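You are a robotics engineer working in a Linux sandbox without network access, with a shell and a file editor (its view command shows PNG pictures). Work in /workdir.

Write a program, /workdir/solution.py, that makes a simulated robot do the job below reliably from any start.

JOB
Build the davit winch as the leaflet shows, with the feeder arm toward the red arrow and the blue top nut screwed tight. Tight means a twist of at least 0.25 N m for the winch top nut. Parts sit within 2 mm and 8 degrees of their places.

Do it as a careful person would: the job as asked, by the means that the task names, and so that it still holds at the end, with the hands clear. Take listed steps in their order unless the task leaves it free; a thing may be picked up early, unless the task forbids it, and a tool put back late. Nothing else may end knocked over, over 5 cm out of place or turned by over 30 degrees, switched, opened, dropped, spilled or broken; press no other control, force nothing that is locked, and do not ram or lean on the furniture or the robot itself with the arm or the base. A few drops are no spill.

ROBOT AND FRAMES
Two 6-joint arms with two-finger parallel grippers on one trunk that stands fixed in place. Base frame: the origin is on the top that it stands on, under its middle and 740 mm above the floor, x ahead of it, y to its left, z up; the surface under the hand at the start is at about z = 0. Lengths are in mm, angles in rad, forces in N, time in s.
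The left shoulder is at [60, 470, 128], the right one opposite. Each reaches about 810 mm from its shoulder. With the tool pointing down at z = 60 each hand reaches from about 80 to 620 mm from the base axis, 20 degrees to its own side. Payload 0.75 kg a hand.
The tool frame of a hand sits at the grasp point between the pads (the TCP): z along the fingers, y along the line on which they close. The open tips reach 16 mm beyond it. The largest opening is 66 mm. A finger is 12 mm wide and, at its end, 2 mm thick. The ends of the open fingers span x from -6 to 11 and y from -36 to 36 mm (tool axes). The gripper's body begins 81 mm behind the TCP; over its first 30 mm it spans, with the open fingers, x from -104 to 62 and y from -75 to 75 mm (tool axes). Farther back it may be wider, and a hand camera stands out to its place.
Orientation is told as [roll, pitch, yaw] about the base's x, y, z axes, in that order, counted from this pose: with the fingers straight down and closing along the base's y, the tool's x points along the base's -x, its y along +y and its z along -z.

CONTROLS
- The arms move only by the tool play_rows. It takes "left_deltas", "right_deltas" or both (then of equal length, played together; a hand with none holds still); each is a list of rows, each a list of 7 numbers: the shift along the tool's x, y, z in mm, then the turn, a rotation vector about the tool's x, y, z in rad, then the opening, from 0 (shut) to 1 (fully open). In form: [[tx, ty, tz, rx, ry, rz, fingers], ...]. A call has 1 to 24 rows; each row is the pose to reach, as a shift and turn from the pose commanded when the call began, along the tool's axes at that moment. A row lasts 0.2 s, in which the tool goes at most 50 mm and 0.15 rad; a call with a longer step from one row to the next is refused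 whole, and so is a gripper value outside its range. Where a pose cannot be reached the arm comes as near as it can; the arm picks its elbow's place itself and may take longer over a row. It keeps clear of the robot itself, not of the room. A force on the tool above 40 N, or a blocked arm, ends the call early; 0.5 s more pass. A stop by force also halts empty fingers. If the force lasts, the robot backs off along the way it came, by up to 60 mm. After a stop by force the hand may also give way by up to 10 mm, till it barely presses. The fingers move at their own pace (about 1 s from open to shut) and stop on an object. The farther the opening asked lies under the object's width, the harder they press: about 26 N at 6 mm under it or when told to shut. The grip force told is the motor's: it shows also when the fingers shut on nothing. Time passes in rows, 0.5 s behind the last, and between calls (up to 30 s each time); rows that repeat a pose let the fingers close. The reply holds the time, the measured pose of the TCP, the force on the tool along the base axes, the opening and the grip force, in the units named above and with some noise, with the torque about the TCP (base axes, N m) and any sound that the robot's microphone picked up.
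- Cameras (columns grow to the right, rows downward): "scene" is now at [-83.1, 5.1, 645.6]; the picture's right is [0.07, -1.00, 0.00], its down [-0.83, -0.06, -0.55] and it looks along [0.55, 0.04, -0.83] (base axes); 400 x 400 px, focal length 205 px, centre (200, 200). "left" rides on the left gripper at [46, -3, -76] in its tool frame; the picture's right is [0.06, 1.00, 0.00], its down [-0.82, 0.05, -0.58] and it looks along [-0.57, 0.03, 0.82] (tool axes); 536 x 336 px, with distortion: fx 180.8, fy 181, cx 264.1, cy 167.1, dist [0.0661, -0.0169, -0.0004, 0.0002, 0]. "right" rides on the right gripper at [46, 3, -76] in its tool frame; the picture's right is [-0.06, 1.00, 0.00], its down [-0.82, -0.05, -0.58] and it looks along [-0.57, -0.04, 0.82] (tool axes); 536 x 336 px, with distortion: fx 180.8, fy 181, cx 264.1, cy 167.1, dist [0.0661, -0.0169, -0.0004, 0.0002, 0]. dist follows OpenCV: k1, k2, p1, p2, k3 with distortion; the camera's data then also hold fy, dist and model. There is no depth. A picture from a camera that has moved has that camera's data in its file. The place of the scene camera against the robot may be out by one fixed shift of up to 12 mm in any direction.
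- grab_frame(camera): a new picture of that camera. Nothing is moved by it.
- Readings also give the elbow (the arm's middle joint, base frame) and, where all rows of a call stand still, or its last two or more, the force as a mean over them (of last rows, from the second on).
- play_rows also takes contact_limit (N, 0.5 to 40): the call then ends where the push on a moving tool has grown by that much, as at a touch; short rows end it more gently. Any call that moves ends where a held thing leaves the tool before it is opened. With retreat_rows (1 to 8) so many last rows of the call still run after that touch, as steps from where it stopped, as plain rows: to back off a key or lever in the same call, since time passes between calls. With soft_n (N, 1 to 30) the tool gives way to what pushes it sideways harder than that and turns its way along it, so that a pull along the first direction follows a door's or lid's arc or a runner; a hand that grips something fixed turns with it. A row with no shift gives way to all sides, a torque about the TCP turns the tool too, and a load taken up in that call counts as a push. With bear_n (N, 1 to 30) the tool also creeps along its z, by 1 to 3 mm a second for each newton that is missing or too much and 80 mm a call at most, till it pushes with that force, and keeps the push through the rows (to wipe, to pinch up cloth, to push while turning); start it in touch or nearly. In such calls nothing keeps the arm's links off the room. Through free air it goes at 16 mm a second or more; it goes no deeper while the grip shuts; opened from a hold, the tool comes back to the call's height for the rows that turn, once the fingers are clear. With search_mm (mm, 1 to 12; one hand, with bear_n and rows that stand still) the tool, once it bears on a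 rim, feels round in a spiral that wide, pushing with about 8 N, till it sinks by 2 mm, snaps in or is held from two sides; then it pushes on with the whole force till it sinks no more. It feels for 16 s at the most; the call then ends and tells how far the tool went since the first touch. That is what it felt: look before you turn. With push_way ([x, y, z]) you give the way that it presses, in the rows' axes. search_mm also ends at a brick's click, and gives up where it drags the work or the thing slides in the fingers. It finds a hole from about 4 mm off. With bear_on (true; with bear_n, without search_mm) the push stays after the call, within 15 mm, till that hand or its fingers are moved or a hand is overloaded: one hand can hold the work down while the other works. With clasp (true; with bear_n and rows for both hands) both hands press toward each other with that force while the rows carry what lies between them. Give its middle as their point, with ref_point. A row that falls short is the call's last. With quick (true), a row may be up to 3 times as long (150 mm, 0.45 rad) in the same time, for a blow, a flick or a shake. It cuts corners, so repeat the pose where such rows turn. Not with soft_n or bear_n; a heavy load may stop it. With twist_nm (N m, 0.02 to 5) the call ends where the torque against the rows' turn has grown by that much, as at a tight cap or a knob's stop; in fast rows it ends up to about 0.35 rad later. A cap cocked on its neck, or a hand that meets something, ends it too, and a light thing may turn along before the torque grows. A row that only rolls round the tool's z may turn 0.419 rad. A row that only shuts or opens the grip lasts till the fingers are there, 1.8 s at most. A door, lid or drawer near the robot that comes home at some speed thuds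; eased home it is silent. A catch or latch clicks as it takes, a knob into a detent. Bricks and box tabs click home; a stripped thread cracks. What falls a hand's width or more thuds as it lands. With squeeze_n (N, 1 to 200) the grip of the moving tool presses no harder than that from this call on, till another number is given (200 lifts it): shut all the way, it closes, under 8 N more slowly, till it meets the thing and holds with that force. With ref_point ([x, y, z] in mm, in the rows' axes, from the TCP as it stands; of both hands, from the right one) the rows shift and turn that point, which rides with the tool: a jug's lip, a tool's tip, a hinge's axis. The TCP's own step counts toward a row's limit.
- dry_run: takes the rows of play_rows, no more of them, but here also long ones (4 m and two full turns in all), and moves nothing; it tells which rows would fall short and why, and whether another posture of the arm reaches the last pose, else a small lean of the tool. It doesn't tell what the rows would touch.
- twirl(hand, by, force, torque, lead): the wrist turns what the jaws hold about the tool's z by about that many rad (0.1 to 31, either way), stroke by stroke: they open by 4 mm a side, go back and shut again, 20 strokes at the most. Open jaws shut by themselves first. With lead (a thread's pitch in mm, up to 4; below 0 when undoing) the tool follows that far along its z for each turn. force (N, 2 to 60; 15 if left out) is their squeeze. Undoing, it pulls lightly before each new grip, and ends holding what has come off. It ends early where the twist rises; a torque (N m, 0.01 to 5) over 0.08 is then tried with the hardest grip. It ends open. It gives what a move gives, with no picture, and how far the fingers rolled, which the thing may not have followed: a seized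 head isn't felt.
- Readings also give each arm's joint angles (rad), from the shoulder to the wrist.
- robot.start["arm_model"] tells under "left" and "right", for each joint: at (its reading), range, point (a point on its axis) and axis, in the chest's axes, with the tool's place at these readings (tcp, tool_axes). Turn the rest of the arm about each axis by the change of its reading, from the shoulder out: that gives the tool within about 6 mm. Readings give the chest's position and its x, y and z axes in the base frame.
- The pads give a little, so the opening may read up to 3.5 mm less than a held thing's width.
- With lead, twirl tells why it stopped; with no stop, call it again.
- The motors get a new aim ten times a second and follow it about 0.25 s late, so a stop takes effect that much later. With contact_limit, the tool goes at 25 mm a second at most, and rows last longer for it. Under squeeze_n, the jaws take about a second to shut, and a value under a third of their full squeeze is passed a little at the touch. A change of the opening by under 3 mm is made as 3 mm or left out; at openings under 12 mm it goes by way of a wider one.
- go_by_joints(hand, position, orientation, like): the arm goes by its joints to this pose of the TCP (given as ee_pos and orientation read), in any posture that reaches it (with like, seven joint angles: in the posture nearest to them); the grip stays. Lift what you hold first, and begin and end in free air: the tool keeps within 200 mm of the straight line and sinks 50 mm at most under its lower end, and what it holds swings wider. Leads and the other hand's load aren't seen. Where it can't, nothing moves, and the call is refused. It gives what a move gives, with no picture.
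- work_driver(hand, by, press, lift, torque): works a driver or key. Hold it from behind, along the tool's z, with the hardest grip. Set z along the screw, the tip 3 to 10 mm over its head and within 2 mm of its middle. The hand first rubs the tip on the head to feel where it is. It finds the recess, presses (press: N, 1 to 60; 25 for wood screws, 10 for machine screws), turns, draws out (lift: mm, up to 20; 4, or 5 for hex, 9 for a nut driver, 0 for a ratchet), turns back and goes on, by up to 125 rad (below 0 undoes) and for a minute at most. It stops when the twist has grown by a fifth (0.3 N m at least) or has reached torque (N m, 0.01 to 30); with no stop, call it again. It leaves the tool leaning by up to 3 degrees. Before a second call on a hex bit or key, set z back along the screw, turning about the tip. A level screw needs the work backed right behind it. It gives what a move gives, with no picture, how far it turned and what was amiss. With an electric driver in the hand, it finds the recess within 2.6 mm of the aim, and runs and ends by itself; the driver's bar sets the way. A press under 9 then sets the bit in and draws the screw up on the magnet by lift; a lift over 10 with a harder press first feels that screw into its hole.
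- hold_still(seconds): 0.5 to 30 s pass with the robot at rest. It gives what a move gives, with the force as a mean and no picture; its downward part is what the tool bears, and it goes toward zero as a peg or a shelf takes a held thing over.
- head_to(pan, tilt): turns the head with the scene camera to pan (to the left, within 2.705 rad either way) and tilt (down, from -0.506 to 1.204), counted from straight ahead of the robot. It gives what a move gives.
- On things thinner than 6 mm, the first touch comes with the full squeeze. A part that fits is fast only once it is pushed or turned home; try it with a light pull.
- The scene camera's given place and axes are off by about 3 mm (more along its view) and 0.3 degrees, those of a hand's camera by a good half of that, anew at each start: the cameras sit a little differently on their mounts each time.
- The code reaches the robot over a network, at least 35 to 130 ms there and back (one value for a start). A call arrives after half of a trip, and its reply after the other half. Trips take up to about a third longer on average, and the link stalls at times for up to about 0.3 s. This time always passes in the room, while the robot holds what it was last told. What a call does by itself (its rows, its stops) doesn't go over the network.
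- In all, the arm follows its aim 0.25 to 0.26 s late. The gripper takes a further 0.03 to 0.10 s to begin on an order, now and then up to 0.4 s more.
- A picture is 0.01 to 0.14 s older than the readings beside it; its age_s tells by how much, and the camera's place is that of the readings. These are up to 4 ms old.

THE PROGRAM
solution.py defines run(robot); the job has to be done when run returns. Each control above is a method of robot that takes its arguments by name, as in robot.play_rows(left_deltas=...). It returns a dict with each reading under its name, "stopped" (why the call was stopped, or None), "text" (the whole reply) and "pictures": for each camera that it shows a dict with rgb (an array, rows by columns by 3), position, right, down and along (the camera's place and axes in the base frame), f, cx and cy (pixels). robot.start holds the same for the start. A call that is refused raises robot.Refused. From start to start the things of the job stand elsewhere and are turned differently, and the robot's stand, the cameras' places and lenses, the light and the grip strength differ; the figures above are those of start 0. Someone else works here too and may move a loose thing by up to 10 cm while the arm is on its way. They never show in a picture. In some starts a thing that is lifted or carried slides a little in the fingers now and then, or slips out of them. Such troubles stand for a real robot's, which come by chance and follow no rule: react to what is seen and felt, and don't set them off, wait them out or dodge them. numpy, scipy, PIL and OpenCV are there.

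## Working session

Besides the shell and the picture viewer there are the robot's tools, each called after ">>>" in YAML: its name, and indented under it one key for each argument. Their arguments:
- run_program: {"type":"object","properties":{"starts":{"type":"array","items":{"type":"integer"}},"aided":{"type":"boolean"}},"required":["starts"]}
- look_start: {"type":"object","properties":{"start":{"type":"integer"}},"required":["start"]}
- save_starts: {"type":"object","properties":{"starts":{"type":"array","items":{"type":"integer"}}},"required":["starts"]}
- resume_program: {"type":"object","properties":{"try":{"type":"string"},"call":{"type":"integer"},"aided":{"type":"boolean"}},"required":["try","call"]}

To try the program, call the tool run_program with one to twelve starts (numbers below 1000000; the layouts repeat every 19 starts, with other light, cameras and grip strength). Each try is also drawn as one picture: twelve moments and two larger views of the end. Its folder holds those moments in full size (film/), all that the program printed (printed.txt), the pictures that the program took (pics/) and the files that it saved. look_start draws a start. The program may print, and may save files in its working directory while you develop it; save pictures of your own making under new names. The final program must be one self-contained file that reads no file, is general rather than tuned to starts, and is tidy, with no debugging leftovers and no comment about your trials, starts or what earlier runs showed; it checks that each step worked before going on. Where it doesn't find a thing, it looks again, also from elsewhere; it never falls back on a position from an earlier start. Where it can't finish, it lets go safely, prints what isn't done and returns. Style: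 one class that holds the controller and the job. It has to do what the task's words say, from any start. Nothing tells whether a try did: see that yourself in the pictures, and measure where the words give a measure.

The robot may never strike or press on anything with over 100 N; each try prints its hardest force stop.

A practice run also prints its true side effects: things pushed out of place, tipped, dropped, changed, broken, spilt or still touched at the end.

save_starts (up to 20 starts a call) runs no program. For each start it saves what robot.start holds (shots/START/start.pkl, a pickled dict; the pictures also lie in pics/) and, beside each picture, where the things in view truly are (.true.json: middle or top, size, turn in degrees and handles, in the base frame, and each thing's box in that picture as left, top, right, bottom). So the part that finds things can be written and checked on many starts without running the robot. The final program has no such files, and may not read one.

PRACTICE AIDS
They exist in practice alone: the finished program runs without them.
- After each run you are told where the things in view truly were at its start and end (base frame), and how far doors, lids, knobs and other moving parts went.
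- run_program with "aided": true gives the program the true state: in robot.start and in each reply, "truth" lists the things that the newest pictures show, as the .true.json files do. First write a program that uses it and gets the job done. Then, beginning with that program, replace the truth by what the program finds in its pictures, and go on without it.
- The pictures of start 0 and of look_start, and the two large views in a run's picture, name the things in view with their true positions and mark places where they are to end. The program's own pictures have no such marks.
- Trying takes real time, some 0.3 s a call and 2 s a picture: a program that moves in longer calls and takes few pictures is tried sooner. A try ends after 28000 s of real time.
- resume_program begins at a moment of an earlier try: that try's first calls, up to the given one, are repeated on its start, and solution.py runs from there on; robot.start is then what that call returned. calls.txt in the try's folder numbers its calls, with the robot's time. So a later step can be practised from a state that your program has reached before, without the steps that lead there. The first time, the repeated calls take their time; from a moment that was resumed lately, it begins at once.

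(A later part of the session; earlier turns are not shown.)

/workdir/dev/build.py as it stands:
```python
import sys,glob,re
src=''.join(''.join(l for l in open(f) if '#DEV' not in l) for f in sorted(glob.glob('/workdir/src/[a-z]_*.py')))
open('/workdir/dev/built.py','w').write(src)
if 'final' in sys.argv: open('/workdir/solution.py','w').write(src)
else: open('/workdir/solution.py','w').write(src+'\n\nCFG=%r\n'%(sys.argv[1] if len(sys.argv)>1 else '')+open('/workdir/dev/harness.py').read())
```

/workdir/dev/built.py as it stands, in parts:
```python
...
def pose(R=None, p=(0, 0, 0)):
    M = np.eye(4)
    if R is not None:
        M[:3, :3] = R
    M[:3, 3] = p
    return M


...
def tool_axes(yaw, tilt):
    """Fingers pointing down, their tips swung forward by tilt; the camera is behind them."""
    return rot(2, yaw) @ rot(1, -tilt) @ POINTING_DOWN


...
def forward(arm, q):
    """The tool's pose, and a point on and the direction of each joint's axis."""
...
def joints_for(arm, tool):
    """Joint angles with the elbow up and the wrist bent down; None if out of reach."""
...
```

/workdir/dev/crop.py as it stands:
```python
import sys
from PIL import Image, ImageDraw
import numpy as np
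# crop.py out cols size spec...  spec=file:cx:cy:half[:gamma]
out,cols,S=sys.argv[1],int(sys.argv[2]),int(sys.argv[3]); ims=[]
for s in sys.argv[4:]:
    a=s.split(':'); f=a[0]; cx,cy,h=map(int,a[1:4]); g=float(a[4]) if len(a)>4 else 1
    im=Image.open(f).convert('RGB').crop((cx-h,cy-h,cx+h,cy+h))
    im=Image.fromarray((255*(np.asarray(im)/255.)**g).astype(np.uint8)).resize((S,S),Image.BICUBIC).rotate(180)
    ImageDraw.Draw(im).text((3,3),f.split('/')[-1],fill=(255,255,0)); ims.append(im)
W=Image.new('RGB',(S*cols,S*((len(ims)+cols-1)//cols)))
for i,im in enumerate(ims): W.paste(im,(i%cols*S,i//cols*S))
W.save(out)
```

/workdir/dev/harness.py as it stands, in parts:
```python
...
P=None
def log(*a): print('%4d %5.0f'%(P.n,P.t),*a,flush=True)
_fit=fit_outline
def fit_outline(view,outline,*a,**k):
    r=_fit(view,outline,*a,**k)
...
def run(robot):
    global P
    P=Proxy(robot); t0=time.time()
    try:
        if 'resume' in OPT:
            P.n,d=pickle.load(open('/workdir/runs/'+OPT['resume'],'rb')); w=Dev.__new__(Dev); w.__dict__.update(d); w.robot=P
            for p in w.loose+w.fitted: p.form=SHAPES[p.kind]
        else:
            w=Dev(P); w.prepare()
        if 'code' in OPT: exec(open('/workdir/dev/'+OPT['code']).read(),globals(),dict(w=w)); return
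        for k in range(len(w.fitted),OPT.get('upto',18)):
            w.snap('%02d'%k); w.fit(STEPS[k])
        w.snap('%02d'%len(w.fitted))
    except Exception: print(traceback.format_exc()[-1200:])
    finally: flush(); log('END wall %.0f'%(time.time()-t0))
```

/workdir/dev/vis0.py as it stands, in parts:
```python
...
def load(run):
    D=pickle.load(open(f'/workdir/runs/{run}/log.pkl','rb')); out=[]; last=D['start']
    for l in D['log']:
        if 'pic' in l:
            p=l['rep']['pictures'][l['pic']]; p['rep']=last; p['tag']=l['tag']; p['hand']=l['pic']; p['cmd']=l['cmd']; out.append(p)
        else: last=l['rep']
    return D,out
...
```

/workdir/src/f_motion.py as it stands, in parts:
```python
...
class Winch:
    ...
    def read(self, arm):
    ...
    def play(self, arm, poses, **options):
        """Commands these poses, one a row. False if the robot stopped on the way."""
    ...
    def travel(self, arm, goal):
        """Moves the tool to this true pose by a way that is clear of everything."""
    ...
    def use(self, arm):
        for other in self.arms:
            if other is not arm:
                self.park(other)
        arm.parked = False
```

```bash
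cd /workdir && head -90 runs/009_start0/printed.txt | cut -c1-220; cat runs/009_start0/calls.txt | cut -c1-100 | sed -n '1,76p' | awk 'NR%4==0'; wc -l dev/built.py
```

```text
   1     4    travel left [390. 480. 300.] miss [-2.3  0.8  5.8]
   2     8    travel right [ 390. -480.  300.] miss [-1.6 -1.4  5.3]
   4    13    travel left [345. 104. 229.] miss [ 0.2 -1.9  5.6]
   5    13    left ped 0.78/232 odd 1.3 d [-0.2  9.   1.9]
   6    16    travel left [336.  83. 229.] miss [0.6 0.2 0.8]
   7    16    left ped 0.78/230 odd 1.0 d [ 0.8  0.8 -0.6]
   8    21    travel left [368. 106. 229.] miss [-1.5 -3.5 -4.4]
   9    21    left ped 0.74/200 odd 1.3 d [-1.  -0.3  0.2]
   9    21 CAL left [  7.  -3.   3.  -5. -17.  45.  -1.   0.  -2.  -0.   0.] [-3.6 10.   0.1] ped [358.5  85.6] 45.6 leaflet [191. 272.]
  10    26    travel left [390. 480. 300.] miss [-0.   0.  -0.3]
  11    31    travel right [336.  36. 223.] miss [-2.9 -1.4  6.1]
  12    31    right ped 0.78/155 odd 2.0 d [-2.8 22.7  5.4]
  13    34    travel right [284.  52. 211.] miss [ 1.8 -2.3 -5.8]
  14    34    right ped 0.83/235 odd 1.7 d [-1.3 -0.9  1.5]
  15    38    travel right [379.   7. 211.] miss [-0.9  6.5 -1.5]
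  16    38    right ped 0.84/250 odd 1.4 d [-0.2 -0.3 -1.5]
  16    38 CAL right [ 21.  -2.  -3. -39. -42.  15.   0.  -1.   6.  -1.   0.] [-3.6 12.8 -0.3] ped [358.5  85.6] 45.6 leaflet [191. 272.]
  19    44    travel right [ 172. -125.  164.] miss [ 0.1 -0.1  3.8]
  20    44    right ped 0.98/47 odd 0.6 d [-0.6  0.5  0.5]
  21    56    travel right [ 390. -480.  300.] miss [-1.1 -0.1 -1.5]
  22    60    travel left [556. 271. 164.] miss [ 1.  -0.2 -3. ]
  23    60    left ped 0.73/32 odd 0.9 d [-0.2  1.5 -0.8]
  24    70    travel left [259. -27. 164.] miss [ 2.   1.7 -7.1]
  25    70    left ped 0.82/90 odd 0.8 d [-0.1 -0.8  0.4]
  26    81    travel left [546. 421. 164.] miss [-1.6 -4.6 -0.3]
  27    81    left ped none 0.00
  28    86    travel left [486. 196. 164.] miss [0.  1.6 1.1]
  29    86    left ped 0.86/122 odd 0.6 d [-0.4 -0.6 -0.2]
  30    95    travel left [128. -31. 164.] miss [ 0.8 -0.8 -0.2]
  31    95    left ped none 0.00
  32   103    travel left [391.  -9. 159.] miss [-2.4 -2.   1.8]
  33   103    left ped none 1.00
  34   111    travel left [ 137. -125.  149.] miss [ 5.8  0.5 -1.7]
  35   111    left ped none 0.00
  36   118    travel left [321. 195. 164.] miss [1.2 0.1 1.4]
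  37   118    left ped 0.78/226 odd 0.9 d [ 0.1 -0.3 -0.7]
  38   124    travel left [170.  38. 164.] miss [ 2.3  2.1 -3.9]
  39   124    left ped 0.83/202 odd 0.6 d [ 0.4 -0.1  0.3]
  40   132    travel left [535. 407. 164.] miss [-2.5 -3.2 -3.2]
  41   132    left ped none 0.00
  42   138    travel left [596. 197. 159.] miss [-1.4 -3.5 -2.6]
  43   138    left ped none 0.00
  44   145    travel left [252. 123. 164.] miss [1.9 0.5 7.1]
  45   145    left ped 0.85/224 odd 0.4 d [ 0.1 -0.2 -0.1]
  46   151    travel left [407. 273. 164.] miss [-1.7  0.9 -4.7]
  47   151    left ped 0.81/262 odd 0.6 d [-0.2 -0.5 -0.2]
  47   151    found top nut [680.1 256.1] 15.2 1.75 0.03
  47   151    found spacer [ 126.5 -129.1] -0.0 1.74 0.69
  47   151    found thrust ring [235.3 -18.4] 0.0 1.61 -0.25
  47   151    found pawl [ 170.  -199.2] 46.1 1.76 -0.35
  47   151    found pawl [ 212.9 -241.5] 46.1 1.70 -0.21
  47   151    found bearing [179.2 -75.3] -0.0 1.54 -0.59
  47   151    found bearing [127.3 -22.8] -0.0 1.49 -0.59
  47   151    found jaw [547.  119.7] 0.0 1.37 -0.63
  47   151    found small gear [ 256.5 -197.8] 12.9 1.52 0.33
  47   151    found small gear [ 212.5 -156.1] 12.4 1.51 0.47
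  47   151    found large gear [ 258.  -109.4] 0.6 1.43 0.05
  47   151    found axle [300.  -67.6] -0.0 1.58 -0.04
  47   151    found jaw [620.4 193.8] 0.0 1.29 0.20
  47   151    found axle [ 342.9 -109.7] -0.0 1.53 0.08
  47   151    found spindle [183.6  40.2] -0.0 1.43 0.04
  47   151    found drum [452.6 253.5] -0.0 1.26 0.30
  47   151    found feeder arm [580.  303.9] 44.9 1.24 0.14
  47   151    found large gear [ 300.6 -151.8] 0.8 1.28 0.20
  47   151 SNAP 00
  47   151 PLAN pawl right cost 5.1 tilt 36.0 yaw 32.6 32.1 to [333. 111.  36.] 0.3s
  48   159    travel left [390. 480. 300.] miss [-3.1 -1.4  5.4]
  49   162    travel right [ 164. -204.   85.] miss [ 2.4 -1.8  2. ]
  50   162    part True sup [0.89, 0.52] at [ 171.4 -200.7] 45.0 moved [ 1.3 -1.5] arm [ 0.2 -0.2 -0.3] | ped none 0.00
  51   164    straight z 51.4 miss [1.1 1.2 2.6] [ 0.2 -0.3  0.2] F [0.0, 0.5, 5.5]
  52   164    part True sup [0.94, 0.89] at [ 172.5 -200.6] 45.9 moved [1.1 0.1] arm [-0.1 -0.   0. ] | ped none 0.00
  53   166    straight z 35.9 miss [-2.4  1.4 -0. ] [-0.1  0.1  0.2] F [-1.9, 1.4, 4.7]
  54   166    part True sup [0.9, 0.9] at [ 173.  -200.4] 45.6 moved [0.5 0.2] arm [-0.2 -0.5 -0.1] | ped none 0.00
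  55   168    straight z 35.9 miss [-1.5  0.9 -0.2] [0.4 0.  0.1] F [-0.1, 2.1, 3.6]
  56   168    part True sup [0.9, 0.9] at [ 173.  -200.5] 45.9 moved [ 0.  -0.1] arm [-0.3 -0.3  0. ] | ped none 0.00
  57   169    straight z 35.9 miss [2.5 0.8 0.6] [ 0.  -0.5  0.3] F [0.6, 3.9, -2.8]
  58   171    gap 0 -> 8.6 25.7
  59   172    straight z 52.3 miss [2.1 4.6 2.1] [ 0.1 -1.2  1. ] F [0.2, 0.8, -5.0]
  60   172    watch [0.79, 0.77] dgrip [0.7 0.1 0.4] [-0.   0.1  0. ] off [-328.3  -66.8   25.9] [-0.4 -1.2  1.2] | ped none 0.00
  61   176    travel right [329. 108.  97.] miss [-4.4  0.9 -1.3]
  62   176    watch [0.43, 0.62] dgrip [-0.6  0.5  1.5] [-0.3 -1.5  0.4] off [-1.4  5.1 29.4] [ 0.2 -1.   1.1] | ped 0.75/116 odd 0.9 d [-0.7  0.4 -0.3]
  63   178    straight z 80.5 miss [ 0.1 -0.6 -3.2] [-0.4  0.  -0.2] F [-5.7, -15.5, -0.2]
  64   178    watch [0.77, 0.79] dgrip [ 0. -0.  0.] [ 0.  0. -0.] off [-0.3 -0.4 11.8] [-0.1  0.3 -0.1] | ped 0.81/104 odd 0.7 d [-0.2 -0.  -0.3]
  65   180    straight z 74.5 miss [ 0.3 -0.   0.7] [-0.2  0.2 -0.4] F [-1.9, -4.4, 2.6]
  66   180    watch [0.54, 0.92] dgrip [ 0.5  0.4 -0.8] [-0.3  3.2  0.4] off [-0.6  0.5 10.1] [ 1.2  3.2 -0.5] | ped 0.81/101 odd 0.6 d [-0.   0.1 -0.1]
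  67   182    straight z 73.8 miss [ 2.1  1.  -4.5] [ 0.1 -0.3  0.2] F [6.9, 15.5, 1.6]
  68   182    watch [0.88, 1.0] dgrip [-1.  -0.1  1.3] [ 0.  -1.1 -0.2] off [ 4.3 -1.   4.3] [-0.4 -1.4  0.4] | ped 0.73/82 odd 1.0 d [-0.1  0.5  0.1]
  69   183    straight z 74.4 miss [-5.1  0.9 -3.5] [-0.4  0.4  0.5] F [-0.2, -1.1, -5.6]
  70   183    watch [0.85, 0.85] dgrip [ 0. -0.  0.] [ 0. -0. -0.] off [-3.2  4.5  5.9] [0.1 0.5 0.4] | ped 0.75/91 odd 0.3 d [-0.   0.  -0.1]
  71   185    straight z 74.4 miss [-0.9  0.  -1.2] [-0.2  0.3 -0.1] F [0.5, 0.6, -6.3]
4 12.6 s play_rows
8 21.4 s play_rows
12 31.0 s grab_frame
16 38.1 s grab_frame
20 44.6 s grab_frame
24 69.7 s play_rows
28 86.2 s play_rows
32 102.9 s play_rows
36 117.6 s play_rows
40 131.9 s play_rows
44 144.7 s play_rows
48 158.6 s play_rows
52 164.6 s grab_frame
56 167.9 s grab_frame
60 172.5 s grab_frame
64 178.6 s grab_frame
68 181.9 s grab_frame
72 185.4 s grab_frame
1342 dev/built.py
```

```bash
cd /workdir && cat > dev/j1.py <<'E'
from off import *
run=sys.argv[1]; last={}
for f in sorted(glob.glob(f'/workdir/runs/{run}/vw/*.pkl')):
    d,name,v=pickle.load(open(f,'rb')); a=[a for a in d['arms'] if a.name==name][0]
    c=joints_for(a,a.command); q2=joints_for(a,a.read); l=last.get(name,(a.q,c)); last[name]=(a.q,c)
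    print(f[-8:-4],name[0],'dc',((c-l[1])*1000).round(),'dq',((a.q-l[0])*1000).round(),'lag',((a.q-c)*1000).round(1),'creep',((q2-a.q)*1000).round(1),a.q[1:3])
E
python3 dev/j1.py 009_start0 | sed 's/\. / /g; s/  */ /g'; cd runs/009_start0/ov; python3 /workdir/dev/crop.py /tmp/m1.png 4 400 $(for n in 0052 0058 0060 0062 0064 0066 0068 0070 0072 0075; do [ -f $n.jpg ] && echo $n.jpg:804:640:200; done)
```

```text
0005 l dc [0 0 0 0 0 0.] dq [0 0 0 0 0 0.] lag [-1.8 -5.5 7.5 1.9 6.5 -5.1] creep [ 1.5 0.8 -1.2 -0.3 0.8 2.9] [0.21 1.29]
0007 l dc [ -128 186 -258 191 243 -1190.] dq [ -126 186 -260 191 234 -1180.] lag [-0.3 -5.5 4.6 1.4 -2.6 4.5] creep [-0.2 0.2 0 0 -0.6 0.8] [0.4 1.03]
0009 l dc [ 221 -0 12 -366 -15 2276.] dq [ 218 9 0 -363 -11 2270.] lag [-2.5 3.3 -7.6 3.7 1.3 -1.3] creep [ 1.7 3.2 -4.4 0.4 2.9 0.7] [0.41 1.03]
0012 r dc [0 0 0 0 0 0.] dq [0 0 0 0 0 0.] lag [ 2 -22.7 37.4 -1.5 -11 4.8] creep [-0.8 -3.9 6.5 1.9 -3.1 -1 ] [0.52 0.87]
0014 r dc [ 209 -101 267 -421 -48 978.] dq [ 205 -57 224 -421 -33 971.] lag [-1.8 21.9 -5.6 -0.9 3.8 -1.6] creep [ 0.9 -0 0.2 -0.5 -1.3 0.5] [0.47 1.09]
0016 r dc [ -476 91 -130 903 49 -1986.] dq [ -473 63 -117 899 44 -1977.] lag [ 1 -6.2 7.2 -5.4 -1 6.8] creep [-0.6 -4.3 7.2 2.3 -2.7 -3 ] [0.53 0.97]
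0017 l dc [ 815 -609 526 175 -41 -1134.] dq [ 828 -598 526 150 -38 -1117.] lag [ 9.8 14.6 -8.1 -21.1 4.9 15.5] creep [-0.1 -4 6.9 2.8 -3 -1.9] [-0.19 1.55]
0018 r dc [0 0 0 0 0 0.] dq [0 0 0 0 0 0.] lag [ 1 -6.2 7.2 -5.4 -1 6.8] creep [-0.7 -3.8 6.1 2.4 -2.3 -2.9] [0.53 0.97]
0020 r dc [ 520 -612 910 -644 -71 2233.] dq [ 519 -595 899 -643 -71 2231.] lag [-0.7 10.5 -3.4 -3.8 -1.5 4.9] creep [ 0.6 -1.6 2.3 0.5 -2 1 ] [-0.07 1.87]
0023 l dc [-331 835 -693 -192 -27 1131.] dq [-338 819 -678 -175 -34 1113.] lag [ 3.1 -0.7 7.2 -4.6 -2.4 -1.9] creep [ 0.6 5.5 -10.2 1.5 5.1 -0.3] [0.63 0.88]
0025 l dc [ -867 -107 160 212 -174 -1141.] dq [ -871 -81 148 220 -171 -1139.] lag [-0.8 26.1 -4.9 3.6 0.2 0.6] creep [ 1.1 0.7 -0.9 -0.1 2 1 ] [0.55 1.02]
0027 l dc [1138 -126 187 -206 47 1169.] dq [1139 -128 189 -215 49 1166.] lag [-0.1 24.8 -2.8 -5.2 1.7 -2.4] creep [ 0.4 1.6 -1.4 0.6 -0.9 1.1] [0.42 1.21]
0029 l dc [-454 111 -150 0 55 -7.] dq [-452 80 -134 1 49 -7.] lag [ 1.9 -6 12.3 -3.9 -4.3 -1.6] creep [ 0.3 4 -5.7 1.2 2.1 0.5] [0.5 1.08]
0031 l dc [-848 -25 9 -1 -1 21.] dq [-854 6 -8 14 2 14.] lag [-3.8 25.3 -4.4 10.4 -2.1 -8.2] creep [ 2.4 1.9 -1.6 0.3 1.2 2.6] [0.51 1.07]
0033 l dc [ 388 125 -122 183 -284 -1170.] dq [ 387 95 -115 176 -276 -1157.] lag [-5.3 -4.1 2.8 3.6 6.2 3.9] creep [ 1.3 1.8 -1.6 -0.2 1.4 0.3] [0.6 0.96]
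0035 l dc [-385 -47 131 -286 -208 583.] dq [-379 -13 116 -275 -202 575.] lag [ 0.8 29.9 -12.6 14.4 12.3 -4.7] creep [ 1.6 2.1 -2.1 -0.7 1.2 1.5] [0.59 1.07]
0037 l dc [ 540 -564 742 287 130 -593.] dq [ 540 -603 744 268 122 -588.] lag [ 0.7 -8.8 -10.4 -4.1 4.4 0 ] creep [ 1.2 0.9 -0.3 0.4 1 0.9] [-0.01 1.82]
0039 l dc [ -588 293 -402 204 243 -1184.] dq [ -585 299 -383 210 236 -1181.] lag [ 3.7 -2.9 8.4 2.4 -2.7 3.5] creep [ 0.2 0.7 0.5 1.6 -0.6 -1.1] [0.29 1.43]
0041 l dc [1249 21 -25 -212 -126 1180.] dq [1251 17 -27 -229 -129 1182.] lag [ 5.3 -7.5 6.4 -14.4 -6 5.3] creep [-0.2 0.7 0.3 0.6 -0.2 -0.3] [0.3 1.41]
0043 l dc [-334 388 -598 12 28 -1.] dq [-339 396 -604 18 39 -5.] lag [ 0.9 0.6 0.9 -8.6 4.3 1.5] creep [ 0.5 3.6 -5.3 0.9 2.3 -0.9] [0.7 0.8]
0045 l dc [-580 -654 940 6 -115 10.] dq [-580 -665 938 18 -120 6.] lag [ 0.8 -10.9 -1.3 2.7 -0.6 -2.4] creep [ 1 1.6 -1.1 0.1 0.3 2 ] [0.03 1.74]
0047 l dc [ 625 92 -98 -192 145 1219.] dq [ 625 94 -84 -198 142 1225.] lag [ 0.5 -8.9 12.7 -3.7 -3.1 3.7] creep [ 1.5 2.7 -2.3 0.9 0.5 1.2] [0.13 1.66]
0050 r dc [ 177 -281 713 -633 -551 313.] dq [ 173 -294 718 -645 -546 321.] lag [ -4.4 -2.7 1.4 -15.6 3.2 13.2] creep [ 0.4 1.3 0.4 -2.4 -1.1 2.6] [-0.36 2.59]
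0052 r dc [ 4 127 49 -161 -95 226.] dq [ 1 118 45 -160 -93 215.] lag [ -7.7 -11.9 -2.7 -14.4 5.3 2 ] creep [ 1.5 -0.8 2 -2.3 -0.7 5.8] [-0.24 2.63]
0054 r dc [ -4 62 29 -117 -57 126.] dq [ 2 65 25 -109 -53 124.] lag [-2 -8.9 -6.9 -6.3 9.5 0.3] creep [-1.2 0.5 0.6 -1.1 -2.6 -0.5] [-0.18 2.66]
0056 r dc [-11 0 0 -8 0 6.] dq [ -5 2 2 -18 -2 23.] lag [ 4.8 -6.6 -5 -16.1 7.2 17.9] creep [-0.1 -0.1 0 -0.2 -0.5 -0 ] [-0.17 2.66]
0060 r dc [ -10 -64 -40 53 38 -114.] dq [ -19 -51 -28 53 29 -126.] lag [ -3.8 6.3 7.4 -16.1 -2.6 5.8] creep [-0.1 0.6 0.9 -2.9 -1.6 3.4] [-0.23 2.63]
0062 r dc [ -259 936 -1525 583 303 -911.] dq [ -254 919 -1535 599 312 -926.] lag [ 0.8 -10.6 -3 0.5 6.7 -8.8] creep [ 0.4 0.7 -0.1 -0.8 -0.3 2.3] [0.69 1.1 ]
0064 r dc [ -8 28 -18 -1 12 15.] dq [ -7 34 -10 -5 7 18.] lag [ 1.5 -4.5 5.5 -2.9 1.6 -6 ] creep [-0.4 0.4 -0.7 0.8 -1 1.1] [0.73 1.09]
0066 r dc [ 0 -0 18 -7 -21 7.] dq [-1 4 -2 0 -3 7.] lag [ 0.9 0 -14.2 4.1 19.5 -6.2] creep [-0.1 -1.1 2.5 -0.3 -2.8 1.6] [0.73 1.09]
0068 r dc [ 21 -30 73 -87 -72 77.] dq [ 10 -15 75 -100 -87 82.] lag [-10.1 15.7 -12.8 -9.5 4.5 -0.7] creep [-0.5 0.3 -0.4 1.5 -0.1 -1.2] [0.72 1.16]
0070 r dc [ 0 -7 -35 46 43 -36.] dq [ 7 -4 -13 46 36 -34.] lag [-3.1 18.2 9.2 -9 -3.1 1.5] creep [-0.2 -0.4 -0.6 1.2 0.6 0.5] [0.71 1.15]
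0072 r dc [-12 -3 -4 -6 0 7.] dq [-6 1 -8 -1 6 3.] lag [ 2.4 21.7 4.4 -3.4 3.1 -2.7] creep [ 0.4 -0.9 1.7 -0.8 -0.8 2 ] [0.71 1.14]
0075 r dc [-10 58 -42 34 16 -39.] dq [-12 37 -46 37 13 -36.] lag [0 0 0 0 0 0.] creep [-0.8 -1.5 3.6 1.2 -3.3 0.9] [0.75 1.09]
```

View /tmp/m1.png

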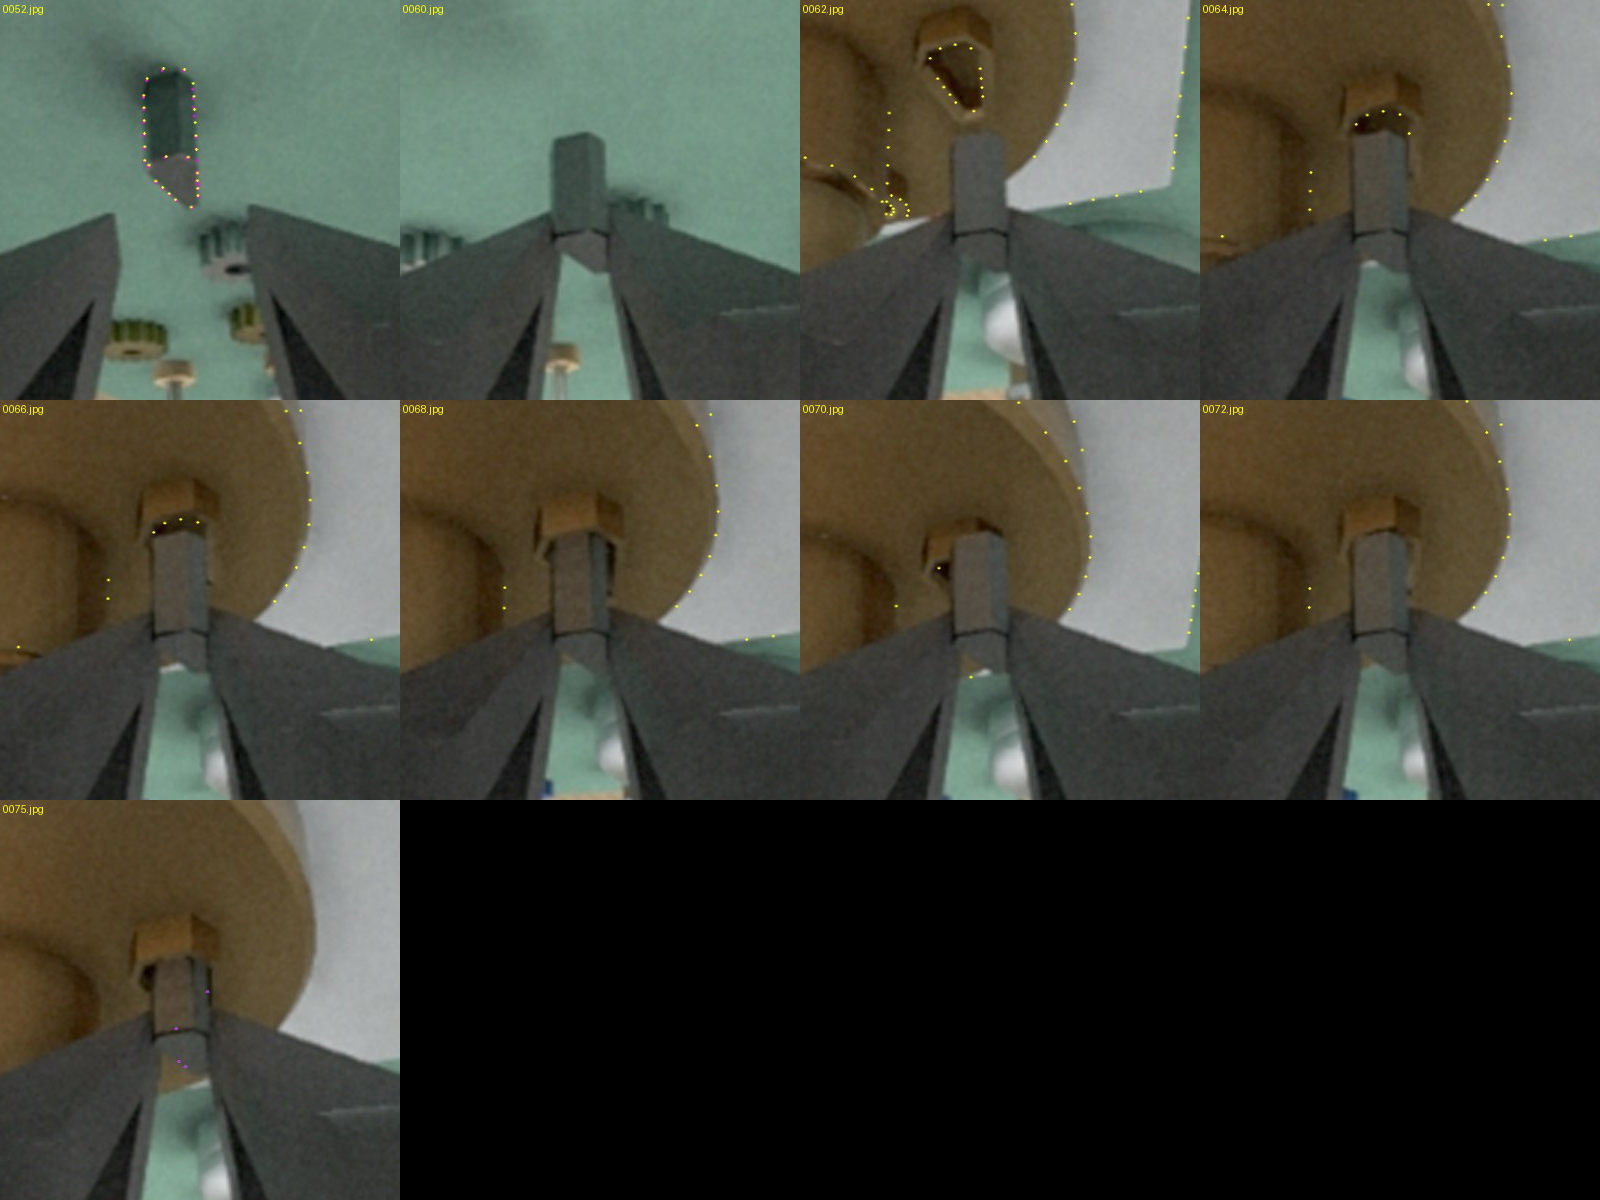

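```bash
cd /workdir && cat > dev/x1.py <<'E'
import pickle
arm=w.arms[0]; D=[]
def go(c,rows=1,tag=''):
    w.play(arm,[forward(arm,c)[0]]*rows)
    D.append((tag,c.copy(),arm.q.copy(),np.array(w.reply[arm.name+'_joint angles'])[[0,1,3,4,5,6]],w.reply['t'],w.reply[arm.name+'_force']))
for arm,p,yaw,tilt in((w.arms[0],(360,190,150),-0.9,0.35),(w.arms[1],(330,10,130),1.0,0.6)):
    w.use(arm); w.travel(arm,pose(tool_axes(yaw,tilt),p)); c0=joints_for(arm,arm.command)
    sg=np.array([1,1,-1,1,1,1])
    for k in [0,0,1,2,3,4,5,6,6,6,5,4,3,2,1,0,-1,-2,-3,-3,-2,-1,0,1,2,3,3.25,3.5,3.75,4,4.25,4.5]: go(c0+sg*k*.008,tag='stair')
    for k in [-2,-2,-2,4,4,4,-2,-2]: go(c0+sg*k*.008,tag='jump')
pickle.dump(D,open('D.pkl','wb'))
E
python3 dev/build.py "resume='009_start0/st/00.pkl',code='x1.py'"
```

```text
(no output)
```

>>> resume_program:
  try: "009_start0"
  call: 47

```text
start 0: the program ran to its end; ended at 154 s after 1 calls; force stops 0; side effects: none; picture: runs/010_start0/film.png
truly, at the start (base frame, mm): gear axle middle [339.0, -120.0, 25.0], turned 45.0 degrees; large winch gear middle [297.0, -163.0, 14.0], turned 45.0 degrees; small winch gear middle [251.0, -209.0, 14.0], turned 45.0 degrees; gear axle middle [297.0, -78.0, 25.0], turned 45.0 degrees; large winch gear middle [255.0, -120.0, 14.0], turned 45.0 degrees; small winch gear middle [209.0, -166.0, 14.0], turned 45.0 degrees; thrust ring middle [233.0, -28.0, 13.0], turned 45.0 degrees; roller bearing middle [177.0, -85.0, 17.0], turned 45.0 degrees; bearing spacer middle [124.0, -138.0, 14.0], turned 45.0 degrees; roller bearing middle [124.0, -32.0, 17.0], turned 45.0 degrees; winch drum middle [453.0, 240.0, 49.0], turned 45.0 degrees; black tailing jaw middle [544.0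, 106.0, 16.0], turned 45.0 degrees; grey tailing jaw middle [619.0, 180.0, 16.0], turned 45.0 degrees; line feeder arm middle [590.0, 300.0, 30.0], turned 45.0 degrees; winch spindle middle [182.0, 30.0, 58.0], turned 45.0 degrees; winch top nut middle [679.0, 240.0, 16.0], turned 45.0 degrees
truly, at the end (base frame, mm): large winch gear middle [297.0, -163.0, 14.0], turned 45.0 degrees; small winch gear middle [251.0, -209.0, 14.0], turned 45.0 degrees; winch pawl middle [209.0, -251.0, 19.0], turned 45.0 degrees; gear axle middle [297.0, -78.0, 25.0], turned 45.0 degrees; large winch gear middle [255.0, -120.0, 14.0], turned 45.0 degrees; small winch gear middle [209.0, -166.0, 14.0], turned 45.0 degrees; winch pawl middle [167.0, -208.0, 19.0], turned 45.0 degrees; thrust ring middle [233.0, -28.0, 13.0], turned 45.0 degrees; roller bearing middle [177.0, -85.0, 17.0], turned 45.0 degrees; bearing spacer middle [124.0, -138.0, 14.0], turned 45.0 degrees; roller bearing middle [124.0, -32.0, 17.0], turned 45.0 degrees; winch drum middle [453.0, 240.0, 49.0], turned 45.0 degrees; black tailing jaw middle [544.0, 106.0, 16.0], turned 45.0 degrees; grey tailing jaw middle [619.0, 180.0, 16.0], turned 45.0 degrees; line feeder arm middle [590.0, 300.0, 30.0], turned 45.0 degrees; winch spindle middle [182.0, 30.0, 58.0], turned 45.0 degrees
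  48   154    travel left [360. 190. 150.] miss [0.7 0.6 8.6]
Traceback (most recent call last):
  File "solution.py", line 1435, in run
    if 'code' in OPT: exec(open('/workdir/dev/'+OPT['code']).read(),globals(),dict(w=w)); return
                      ~~~~^^^^^^^^^^^^^^^^^^^^^^^^^^^^^^^^^^^^^^^^^^^^^^^^^^^^^^^^^^^^^^
  File "<string>", line 9, in <module>
  File "<string>", line 4, in go
NameError: name 'w' is not defined

  48   154 END wall 6
```

```bash
cd /workdir && sed -i "s/exec(open('\/workdir\/dev\/'+OPT\['code'\]).read(),globals(),dict(w=w))/globals()['w']=w; exec(open('\/workdir\/dev\/'+OPT['code']).read(),globals())/" dev/harness.py && python3 - <<'E'
p='/workdir/dev/harness.py'; s=open(p).read()
s=s.replace("def log(*a): print('%4d %5.0f'%(P.n,P.t),*a,flush=True)","""def log(*a):
    with open('log.txt','a') as f: print('%4d %4.0f'%(P.n,P.t),*a,file=f)
    if a[0].startswith(('END','FAIL')): print(P.n,P.t,*a)""").replace("except Exception: print(traceback.format_exc()[-1200:])","except Exception as e: log('TRACE',traceback.format_exc()[-1500:]); log('FAIL',repr(e))")
open(p,'w').write(s)
E
python3 dev/build.py "resume='009_start0/st/00.pkl',code='x1.py'"
```

```text
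(no output)
```

>>> resume_program:
  try: "009_start0"
  call: 47

```text
start 0: the program ran to its end; ended at 226 s after 83 calls; force stops 0; side effects: none; picture: runs/011_start0/film.png
truly, at the start (base frame, mm): gear axle middle [339.0, -120.0, 25.0], turned 45.0 degrees; large winch gear middle [297.0, -163.0, 14.0], turned 45.0 degrees; small winch gear middle [251.0, -209.0, 14.0], turned 45.0 degrees; gear axle middle [297.0, -78.0, 25.0], turned 45.0 degrees; large winch gear middle [255.0, -120.0, 14.0], turned 45.0 degrees; small winch gear middle [209.0, -166.0, 14.0], turned 45.0 degrees; thrust ring middle [233.0, -28.0, 13.0], turned 45.0 degrees; roller bearing middle [177.0, -85.0, 17.0], turned 45.0 degrees; bearing spacer middle [124.0, -138.0, 14.0], turned 45.0 degrees; roller bearing middle [124.0, -32.0, 17.0], turned 45.0 degrees; winch drum middle [453.0, 240.0, 49.0], turned 45.0 degrees; black tailing jaw middle [544.0, 106.0, 16.0], turned 45.0 degrees; grey tailing jaw middle [619.0, 180.0, 16.0], turned 45.0 degrees; line feeder arm middle [590.0, 300.0, 30.0], turned 45.0 degrees; winch spindle middle [182.0, 30.0, 58.0], turned 45.0 degrees; winch top nut middle [679.0, 240.0, 16.0], turned 45.0 degrees
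truly, at the end (base frame, mm): large winch gear middle [297.0, -163.0, 14.0], turned 45.0 degrees; small winch gear middle [251.0, -209.0, 14.0], turned 45.0 degrees; winch pawl middle [209.0, -251.0, 19.0], turned 45.0 degrees; gear axle middle [297.0, -78.0, 25.0], turned 45.0 degrees; large winch gear middle [255.0, -120.0, 14.0], turned 45.0 degrees; small winch gear middle [209.0, -166.0, 14.0], turned 45.0 degrees; winch pawl middle [167.0, -208.0, 19.0], turned 45.0 degrees; thrust ring middle [233.0, -28.0, 13.0], turned 45.0 degrees; roller bearing middle [177.0, -85.0, 17.0], turned 45.0 degrees; bearing spacer middle [124.0, -138.0, 14.0], turned 45.0 degrees; roller bearing middle [124.0, -32.0, 17.0], turned 45.0 degrees; winch drum middle [453.0, 240.0, 49.0], turned 45.0 degrees; black tailing jaw middle [544.0, 106.0, 16.0], turned 45.0 degrees; grey tailing jaw middle [619.0, 180.0, 16.0], turned 45.0 degrees; line feeder arm middle [590.0, 300.0, 30.0], turned 45.0 degrees; winch spindle middle [182.0, 30.0, 58.0], turned 45.0 degrees
130 226.2 END wall 208
```

```bash
cd /workdir && python3 - <<'E'
import pickle,numpy as np,glob
np.set_printoptions(precision=0,suppress=True,linewidth=200,formatter={'float':lambda x:'%5.1f'%x})
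D=pickle.load(open(sorted(glob.glob('runs/*/D.pkl'))[-1],'rb'))
for i,(tag,c,q,r,t,F) in enumerate(D):
    if i%40==0: c0=c; print(c)
    print(tag[0],'%5.1f'%t,'%5.1f'%((c-c0)[0]*1000),(q-c)*1000,((r*([-1,1,1,-1,1,-1] if i<40 else 1)-c)*1000).round().astype(int))
E
```

```text
[ -0.7  -0.0   1.8  -0.1   0.9   0.2]
s 154.4   0.0 [  7.9  12.7  -5.3 -10.9   3.0  15.2] [ 7 13 -6 -9  5 14]
s 155.2   0.0 [  7.7  12.5  -5.0 -10.8   2.9  15.0] [ 7 13 -6 -9  5 14]
s 156.0   8.0 [ -0.8   4.9   2.2  -6.5  -4.3   5.8] [-1  5  2 -7 -4  6]
s 156.8  16.0 [ -4.5  -3.3   9.8  -4.5  -2.9  -1.2] [-4 -3 10 -4 -2  0]
s 157.6  24.0 [ -1.1  -5.5   6.5  -5.9   1.8   1.4] [-1 -6  6 -5  2  0]
s 158.4  32.0 [ -3.1  -8.9  11.1  -5.1  -2.7  -3.9] [-2 -9 10 -5  0 -4]
s 159.2  40.0 [ -3.6  -9.8  11.7  -3.6  -5.0  -7.1] [ -3 -10  11  -4  -3  -5]
s 160.0  48.0 [ -2.7 -10.2  12.3  -7.4  -8.4   2.6] [ -3 -11  14  -7  -8   4]
s 160.8  48.0 [ -2.5 -10.0  11.8  -7.5  -8.1   2.8] [ -3 -11  12  -7  -8   4]
s 161.6  48.0 [ -2.5  -9.7  11.0  -7.5  -7.6   2.8] [ -3 -11  12  -7  -8   4]
s 162.4  40.0 [  3.3  -2.0   4.0  -1.3  -0.9   9.7] [ 2 -3  4  0  0  9]
s 163.2  32.0 [  1.1   5.4  -3.5   4.1   5.1  -0.1] [ 1  5 -4  4  7  1]
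s 164.0  24.0 [  4.4  14.0 -13.0  -3.1  11.6   4.1] [  4  13 -12  -4  11   6]
s 164.8  16.0 [  3.4  15.9  -9.9  -2.5   6.4   8.9] [  3  16 -11  -3   9   8]
s 165.6   8.0 [  1.2  16.2  -9.9   3.9   7.2  -2.2] [ 2 15 -8  4  6  1]
s 166.4   0.0 [  3.1  17.0  -9.3   2.7   6.8   3.6] [ 3 16 -8  3  5  5]
s 167.3  -8.0 [  2.2  13.5  -6.7   2.3   3.5   5.6] [ 3 14 -7  2  5  6]
s 168.1 -16.0 [  3.3  14.9  -8.3   0.5   2.5  10.4] [ 4 15 -8  1  4 11]
s 168.9 -24.0 [  3.3  17.5  -9.6   2.1   5.1   2.9] [  5  18 -11   1   7   5]
s 169.7 -24.0 [  4.2  17.5  -9.5  -0.8   5.3   5.5] [ 5 18 -9  1  7  5]
s 170.5 -16.0 [ -0.7   9.3  -1.1  -7.3  -2.9   1.3] [ 0 10 -1 -7 -1  2]
s 171.3  -8.0 [ -1.5   1.5   6.6  -6.2  -6.3  -0.9] [-1  2  7 -5 -6  1]
s 172.2   0.0 [ -1.9  -6.4  12.9  -6.1  -9.3  -3.1] [ -2  -6  13  -8 -10   0]
s 173.0   8.0 [ -5.4  -9.5  13.6  -3.2  -9.0  -9.0] [ -5 -11  14  -3  -8  -8]
s 173.9  16.0 [ -3.7  -9.8  14.0  -7.6  -8.2   1.3] [ -4 -10  14  -8  -7   1]
s 174.8  24.0 [ -3.0 -10.4  16.4  -8.7 -10.9  -0.6] [-3 -9 15 -7 -8  0]
s 175.6  26.0 [ -2.3 -11.9  16.3  -9.7  -9.5   1.2] [ -2 -11  15  -9  -8   2]
s 176.4  28.0 [ -3.7  -8.3  10.3  -1.1  -3.6   0.3] [-4 -8 10 -1 -2  0]
s 177.2  30.0 [ -5.2  -8.3  10.6  -1.3  -6.1  -4.0] [-6 -8 10 -3 -4 -2]
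s 178.0  32.0 [ -1.5  -6.4   7.2  -4.5  -0.4   1.0] [-2 -7  7 -5  1  3]
s 179.0  34.0 [  2.2  -7.9   9.1  -7.7  -1.7   6.1] [ 3 -7  9 -7 -1  6]
s 179.8  36.0 [ -0.3 -10.0  11.2  -5.5  -4.5   3.2] [ 1 -9  9 -5 -3  4]
j 180.7 -16.0 [ -0.6  12.8  -3.4   3.4   2.2   3.2] [ 0 13 -3  1  2  5]
j 181.5 -16.0 [  0.6   9.8   0.3   0.0  -1.4   1.0] [ 0 10 -1  1  1  0]
j 182.3 -16.0 [  0.4   9.6   0.6   0.1  -1.4   0.8] [ 0 10  1  1  1  0]
j 183.1  32.0 [ -2.4 -12.2  17.6  -5.4  -5.9  -3.0] [ -2 -12  17  -6  -4  -1]
j 183.9  32.0 [ -2.2 -11.4  16.4  -5.7  -4.4  -1.6] [ -2 -12  17  -6  -4  -1]
j 184.7  32.0 [ -2.0 -10.9  15.1  -5.7  -3.6  -1.5] [ -2 -12  16  -5  -4  -1]
j 185.5 -16.0 [  1.6   5.4   3.6   1.4   0.8   2.8] [2 6 3 1 2 5]
j 186.3 -16.0 [  2.6   4.7   6.0  -1.8  -1.6   5.8] [ 2  5  6  0 -1  5]
[  1.0   0.3   1.6  -0.0   0.7   0.1]
s 194.4   0.0 [ -3.0  -8.9   3.1  -0.6   2.5  -0.6] [-3 -9  2 -3  4  0]
s 195.2   0.0 [ -3.0  -8.8   3.3  -0.6   2.2  -0.6] [-3 -7  2 -3  3  0]
s 196.1   8.0 [ -2.0  -7.1   5.6 -11.5   2.0   3.6] [ -2  -5   3 -11   5   2]
s 196.9  16.0 [ -0.6  -6.7   6.8 -13.3   0.4   9.6] [ -2  -6   6 -12   2   7]
s 197.7  24.0 [ -2.3  -6.4   7.4 -11.9  -2.7   6.3] [ -3  -5   5 -11  -2   4]
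s 198.5  32.0 [ -0.7  -8.5  10.4 -15.1  -3.5   7.0] [ -2  -8  10 -14  -3   4]
s 199.3  40.0 [ -2.5  -6.4   6.4  -8.4   2.2   3.0] [-3 -5  6 -8  3  0]
s 200.1  48.0 [ -1.7  -7.9  10.8 -13.9  -2.6   3.3] [ -2  -6   9 -14   0   2]
s 200.9  48.0 [ -1.5  -7.3   9.9 -14.1  -2.3   3.6] [ -2  -6   9 -14   0   2]
s 201.7  48.0 [ -1.5  -7.0   9.1 -14.0  -1.8   3.5] [ -2  -6   7 -14   0   2]
s 202.5  40.0 [  1.7   2.4  -0.2  -0.8  -0.8   1.0] [ 2  2 -1 -3  1  2]
s 203.3  32.0 [  2.2   8.8  -7.4  -2.2   7.4   6.7] [ 2 10 -9  0  9  3]
s 204.1  24.0 [  2.9  18.1  -8.1  -2.3   5.2   8.0] [ 3 18 -7 -2  5  7]
s 204.9  16.0 [  2.3  19.9 -10.4  -3.2  11.1  10.6] [  2  20 -11  -3  11   8]
s 205.7   8.0 [ -1.7  19.3  -8.8   2.8   7.5  -8.4] [-1 20 -9  0  7 -6]
s 206.5   0.0 [  1.5  17.6  -4.9   3.1   1.9  -5.0] [ 2 17 -5  1  3 -4]
s 207.3  -8.0 [  1.5  19.9  -8.9  -0.4   8.3   1.5] [  2  22 -11   2   9  -1]
s 208.3 -16.0 [ -0.1  18.3  -6.0   5.1   3.3  -7.2] [ 1 19 -7  5  5 -7]
s 209.1 -24.0 [  3.5  17.5  -7.7  -0.4   9.0   1.7] [ 4 18 -9  0 11 -1]
s 209.9 -24.0 [  3.4  17.1  -7.5  -0.3   9.2   1.5] [ 4 18 -8  0 11 -1]
s 210.7 -16.0 [ -5.2   8.4   7.0  -1.8  -6.7  -6.9] [-4  9  6 -2 -4 -9]
s 211.5  -8.0 [ -4.3  -0.8   8.5  -7.7   0.9  -3.0] [-4  1  5 -7  4 -6]
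s 212.3   0.0 [ -4.5  -7.6   9.0  -4.9   1.6  -6.9] [-5 -7  9 -6  1 -7]
s 213.1   8.0 [ -3.1  -8.7  10.5 -10.0  -3.2  -4.6] [ -2  -7   9 -12   0  -5]
s 214.0  16.0 [ -4.0  -7.0   7.9  -7.3   1.9  -8.3] [-3 -6  6 -7  4 -9]
s 214.9  24.0 [  0.2  -6.3   8.7 -12.8  -2.1   8.4] [ -1  -7   9 -11  -2   4]
s 215.7  26.0 [ -2.7  -7.4   7.7 -11.8  -2.1   4.2] [ -3  -7   7 -11  -1   2]
s 216.5  28.0 [ -2.9  -8.6   9.9  -6.6  -1.1   5.4] [-3 -7  8 -6  1  2]
s 217.3  30.0 [ -4.2 -10.2  11.5  -6.9  -3.2   0.2] [-3 -9 10 -8 -1  0]
s 218.1  32.0 [ -4.6 -12.5  13.7  -8.5  -5.2  -0.7] [ -4 -11  12 -10  -3  -1]
s 218.9  34.0 [ -5.8  -7.1   7.9  -4.6  -0.6   0.1] [-6 -6  7 -5  2 -1]
s 219.7  36.0 [ -4.5  -6.6   8.8  -8.0  -2.1   1.3] [-4 -5  7 -7  0 -3]
j 220.5 -16.0 [ -1.6  20.1 -11.5  -0.8  12.0   3.9] [ -1  21 -12  -1  13   4]
j 221.3 -16.0 [ -1.5  19.4  -9.7  -1.6  10.9   2.0] [ -1  21 -10  -1  12   0]
j 222.1 -16.0 [ -2.1  18.6  -8.4   0.4   9.4  -0.1] [ -1  19 -10  -2  12   0]
j 222.9  32.0 [ -0.9 -11.6  12.7  -6.7  -3.9  -5.8] [  0 -11  12  -9  -5  -6]
j 223.7  32.0 [  0.1 -11.3  11.1  -9.8  -3.7   0.0] [  0 -10  10  -9  -1  -4]
j 224.6  32.0 [ -0.0 -11.0  10.3  -9.8  -3.1  -0.1] [  0 -10   8  -9  -1  -4]
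j 225.4 -16.0 [  0.5  20.8  -7.8  -2.0   4.7   4.0] [ 3 21 -8 -6  6  7]
j 226.2 -16.0 [  1.0  20.5  -6.3  -7.2   3.6   5.2] [ 3 21 -7 -9  3  7]
```

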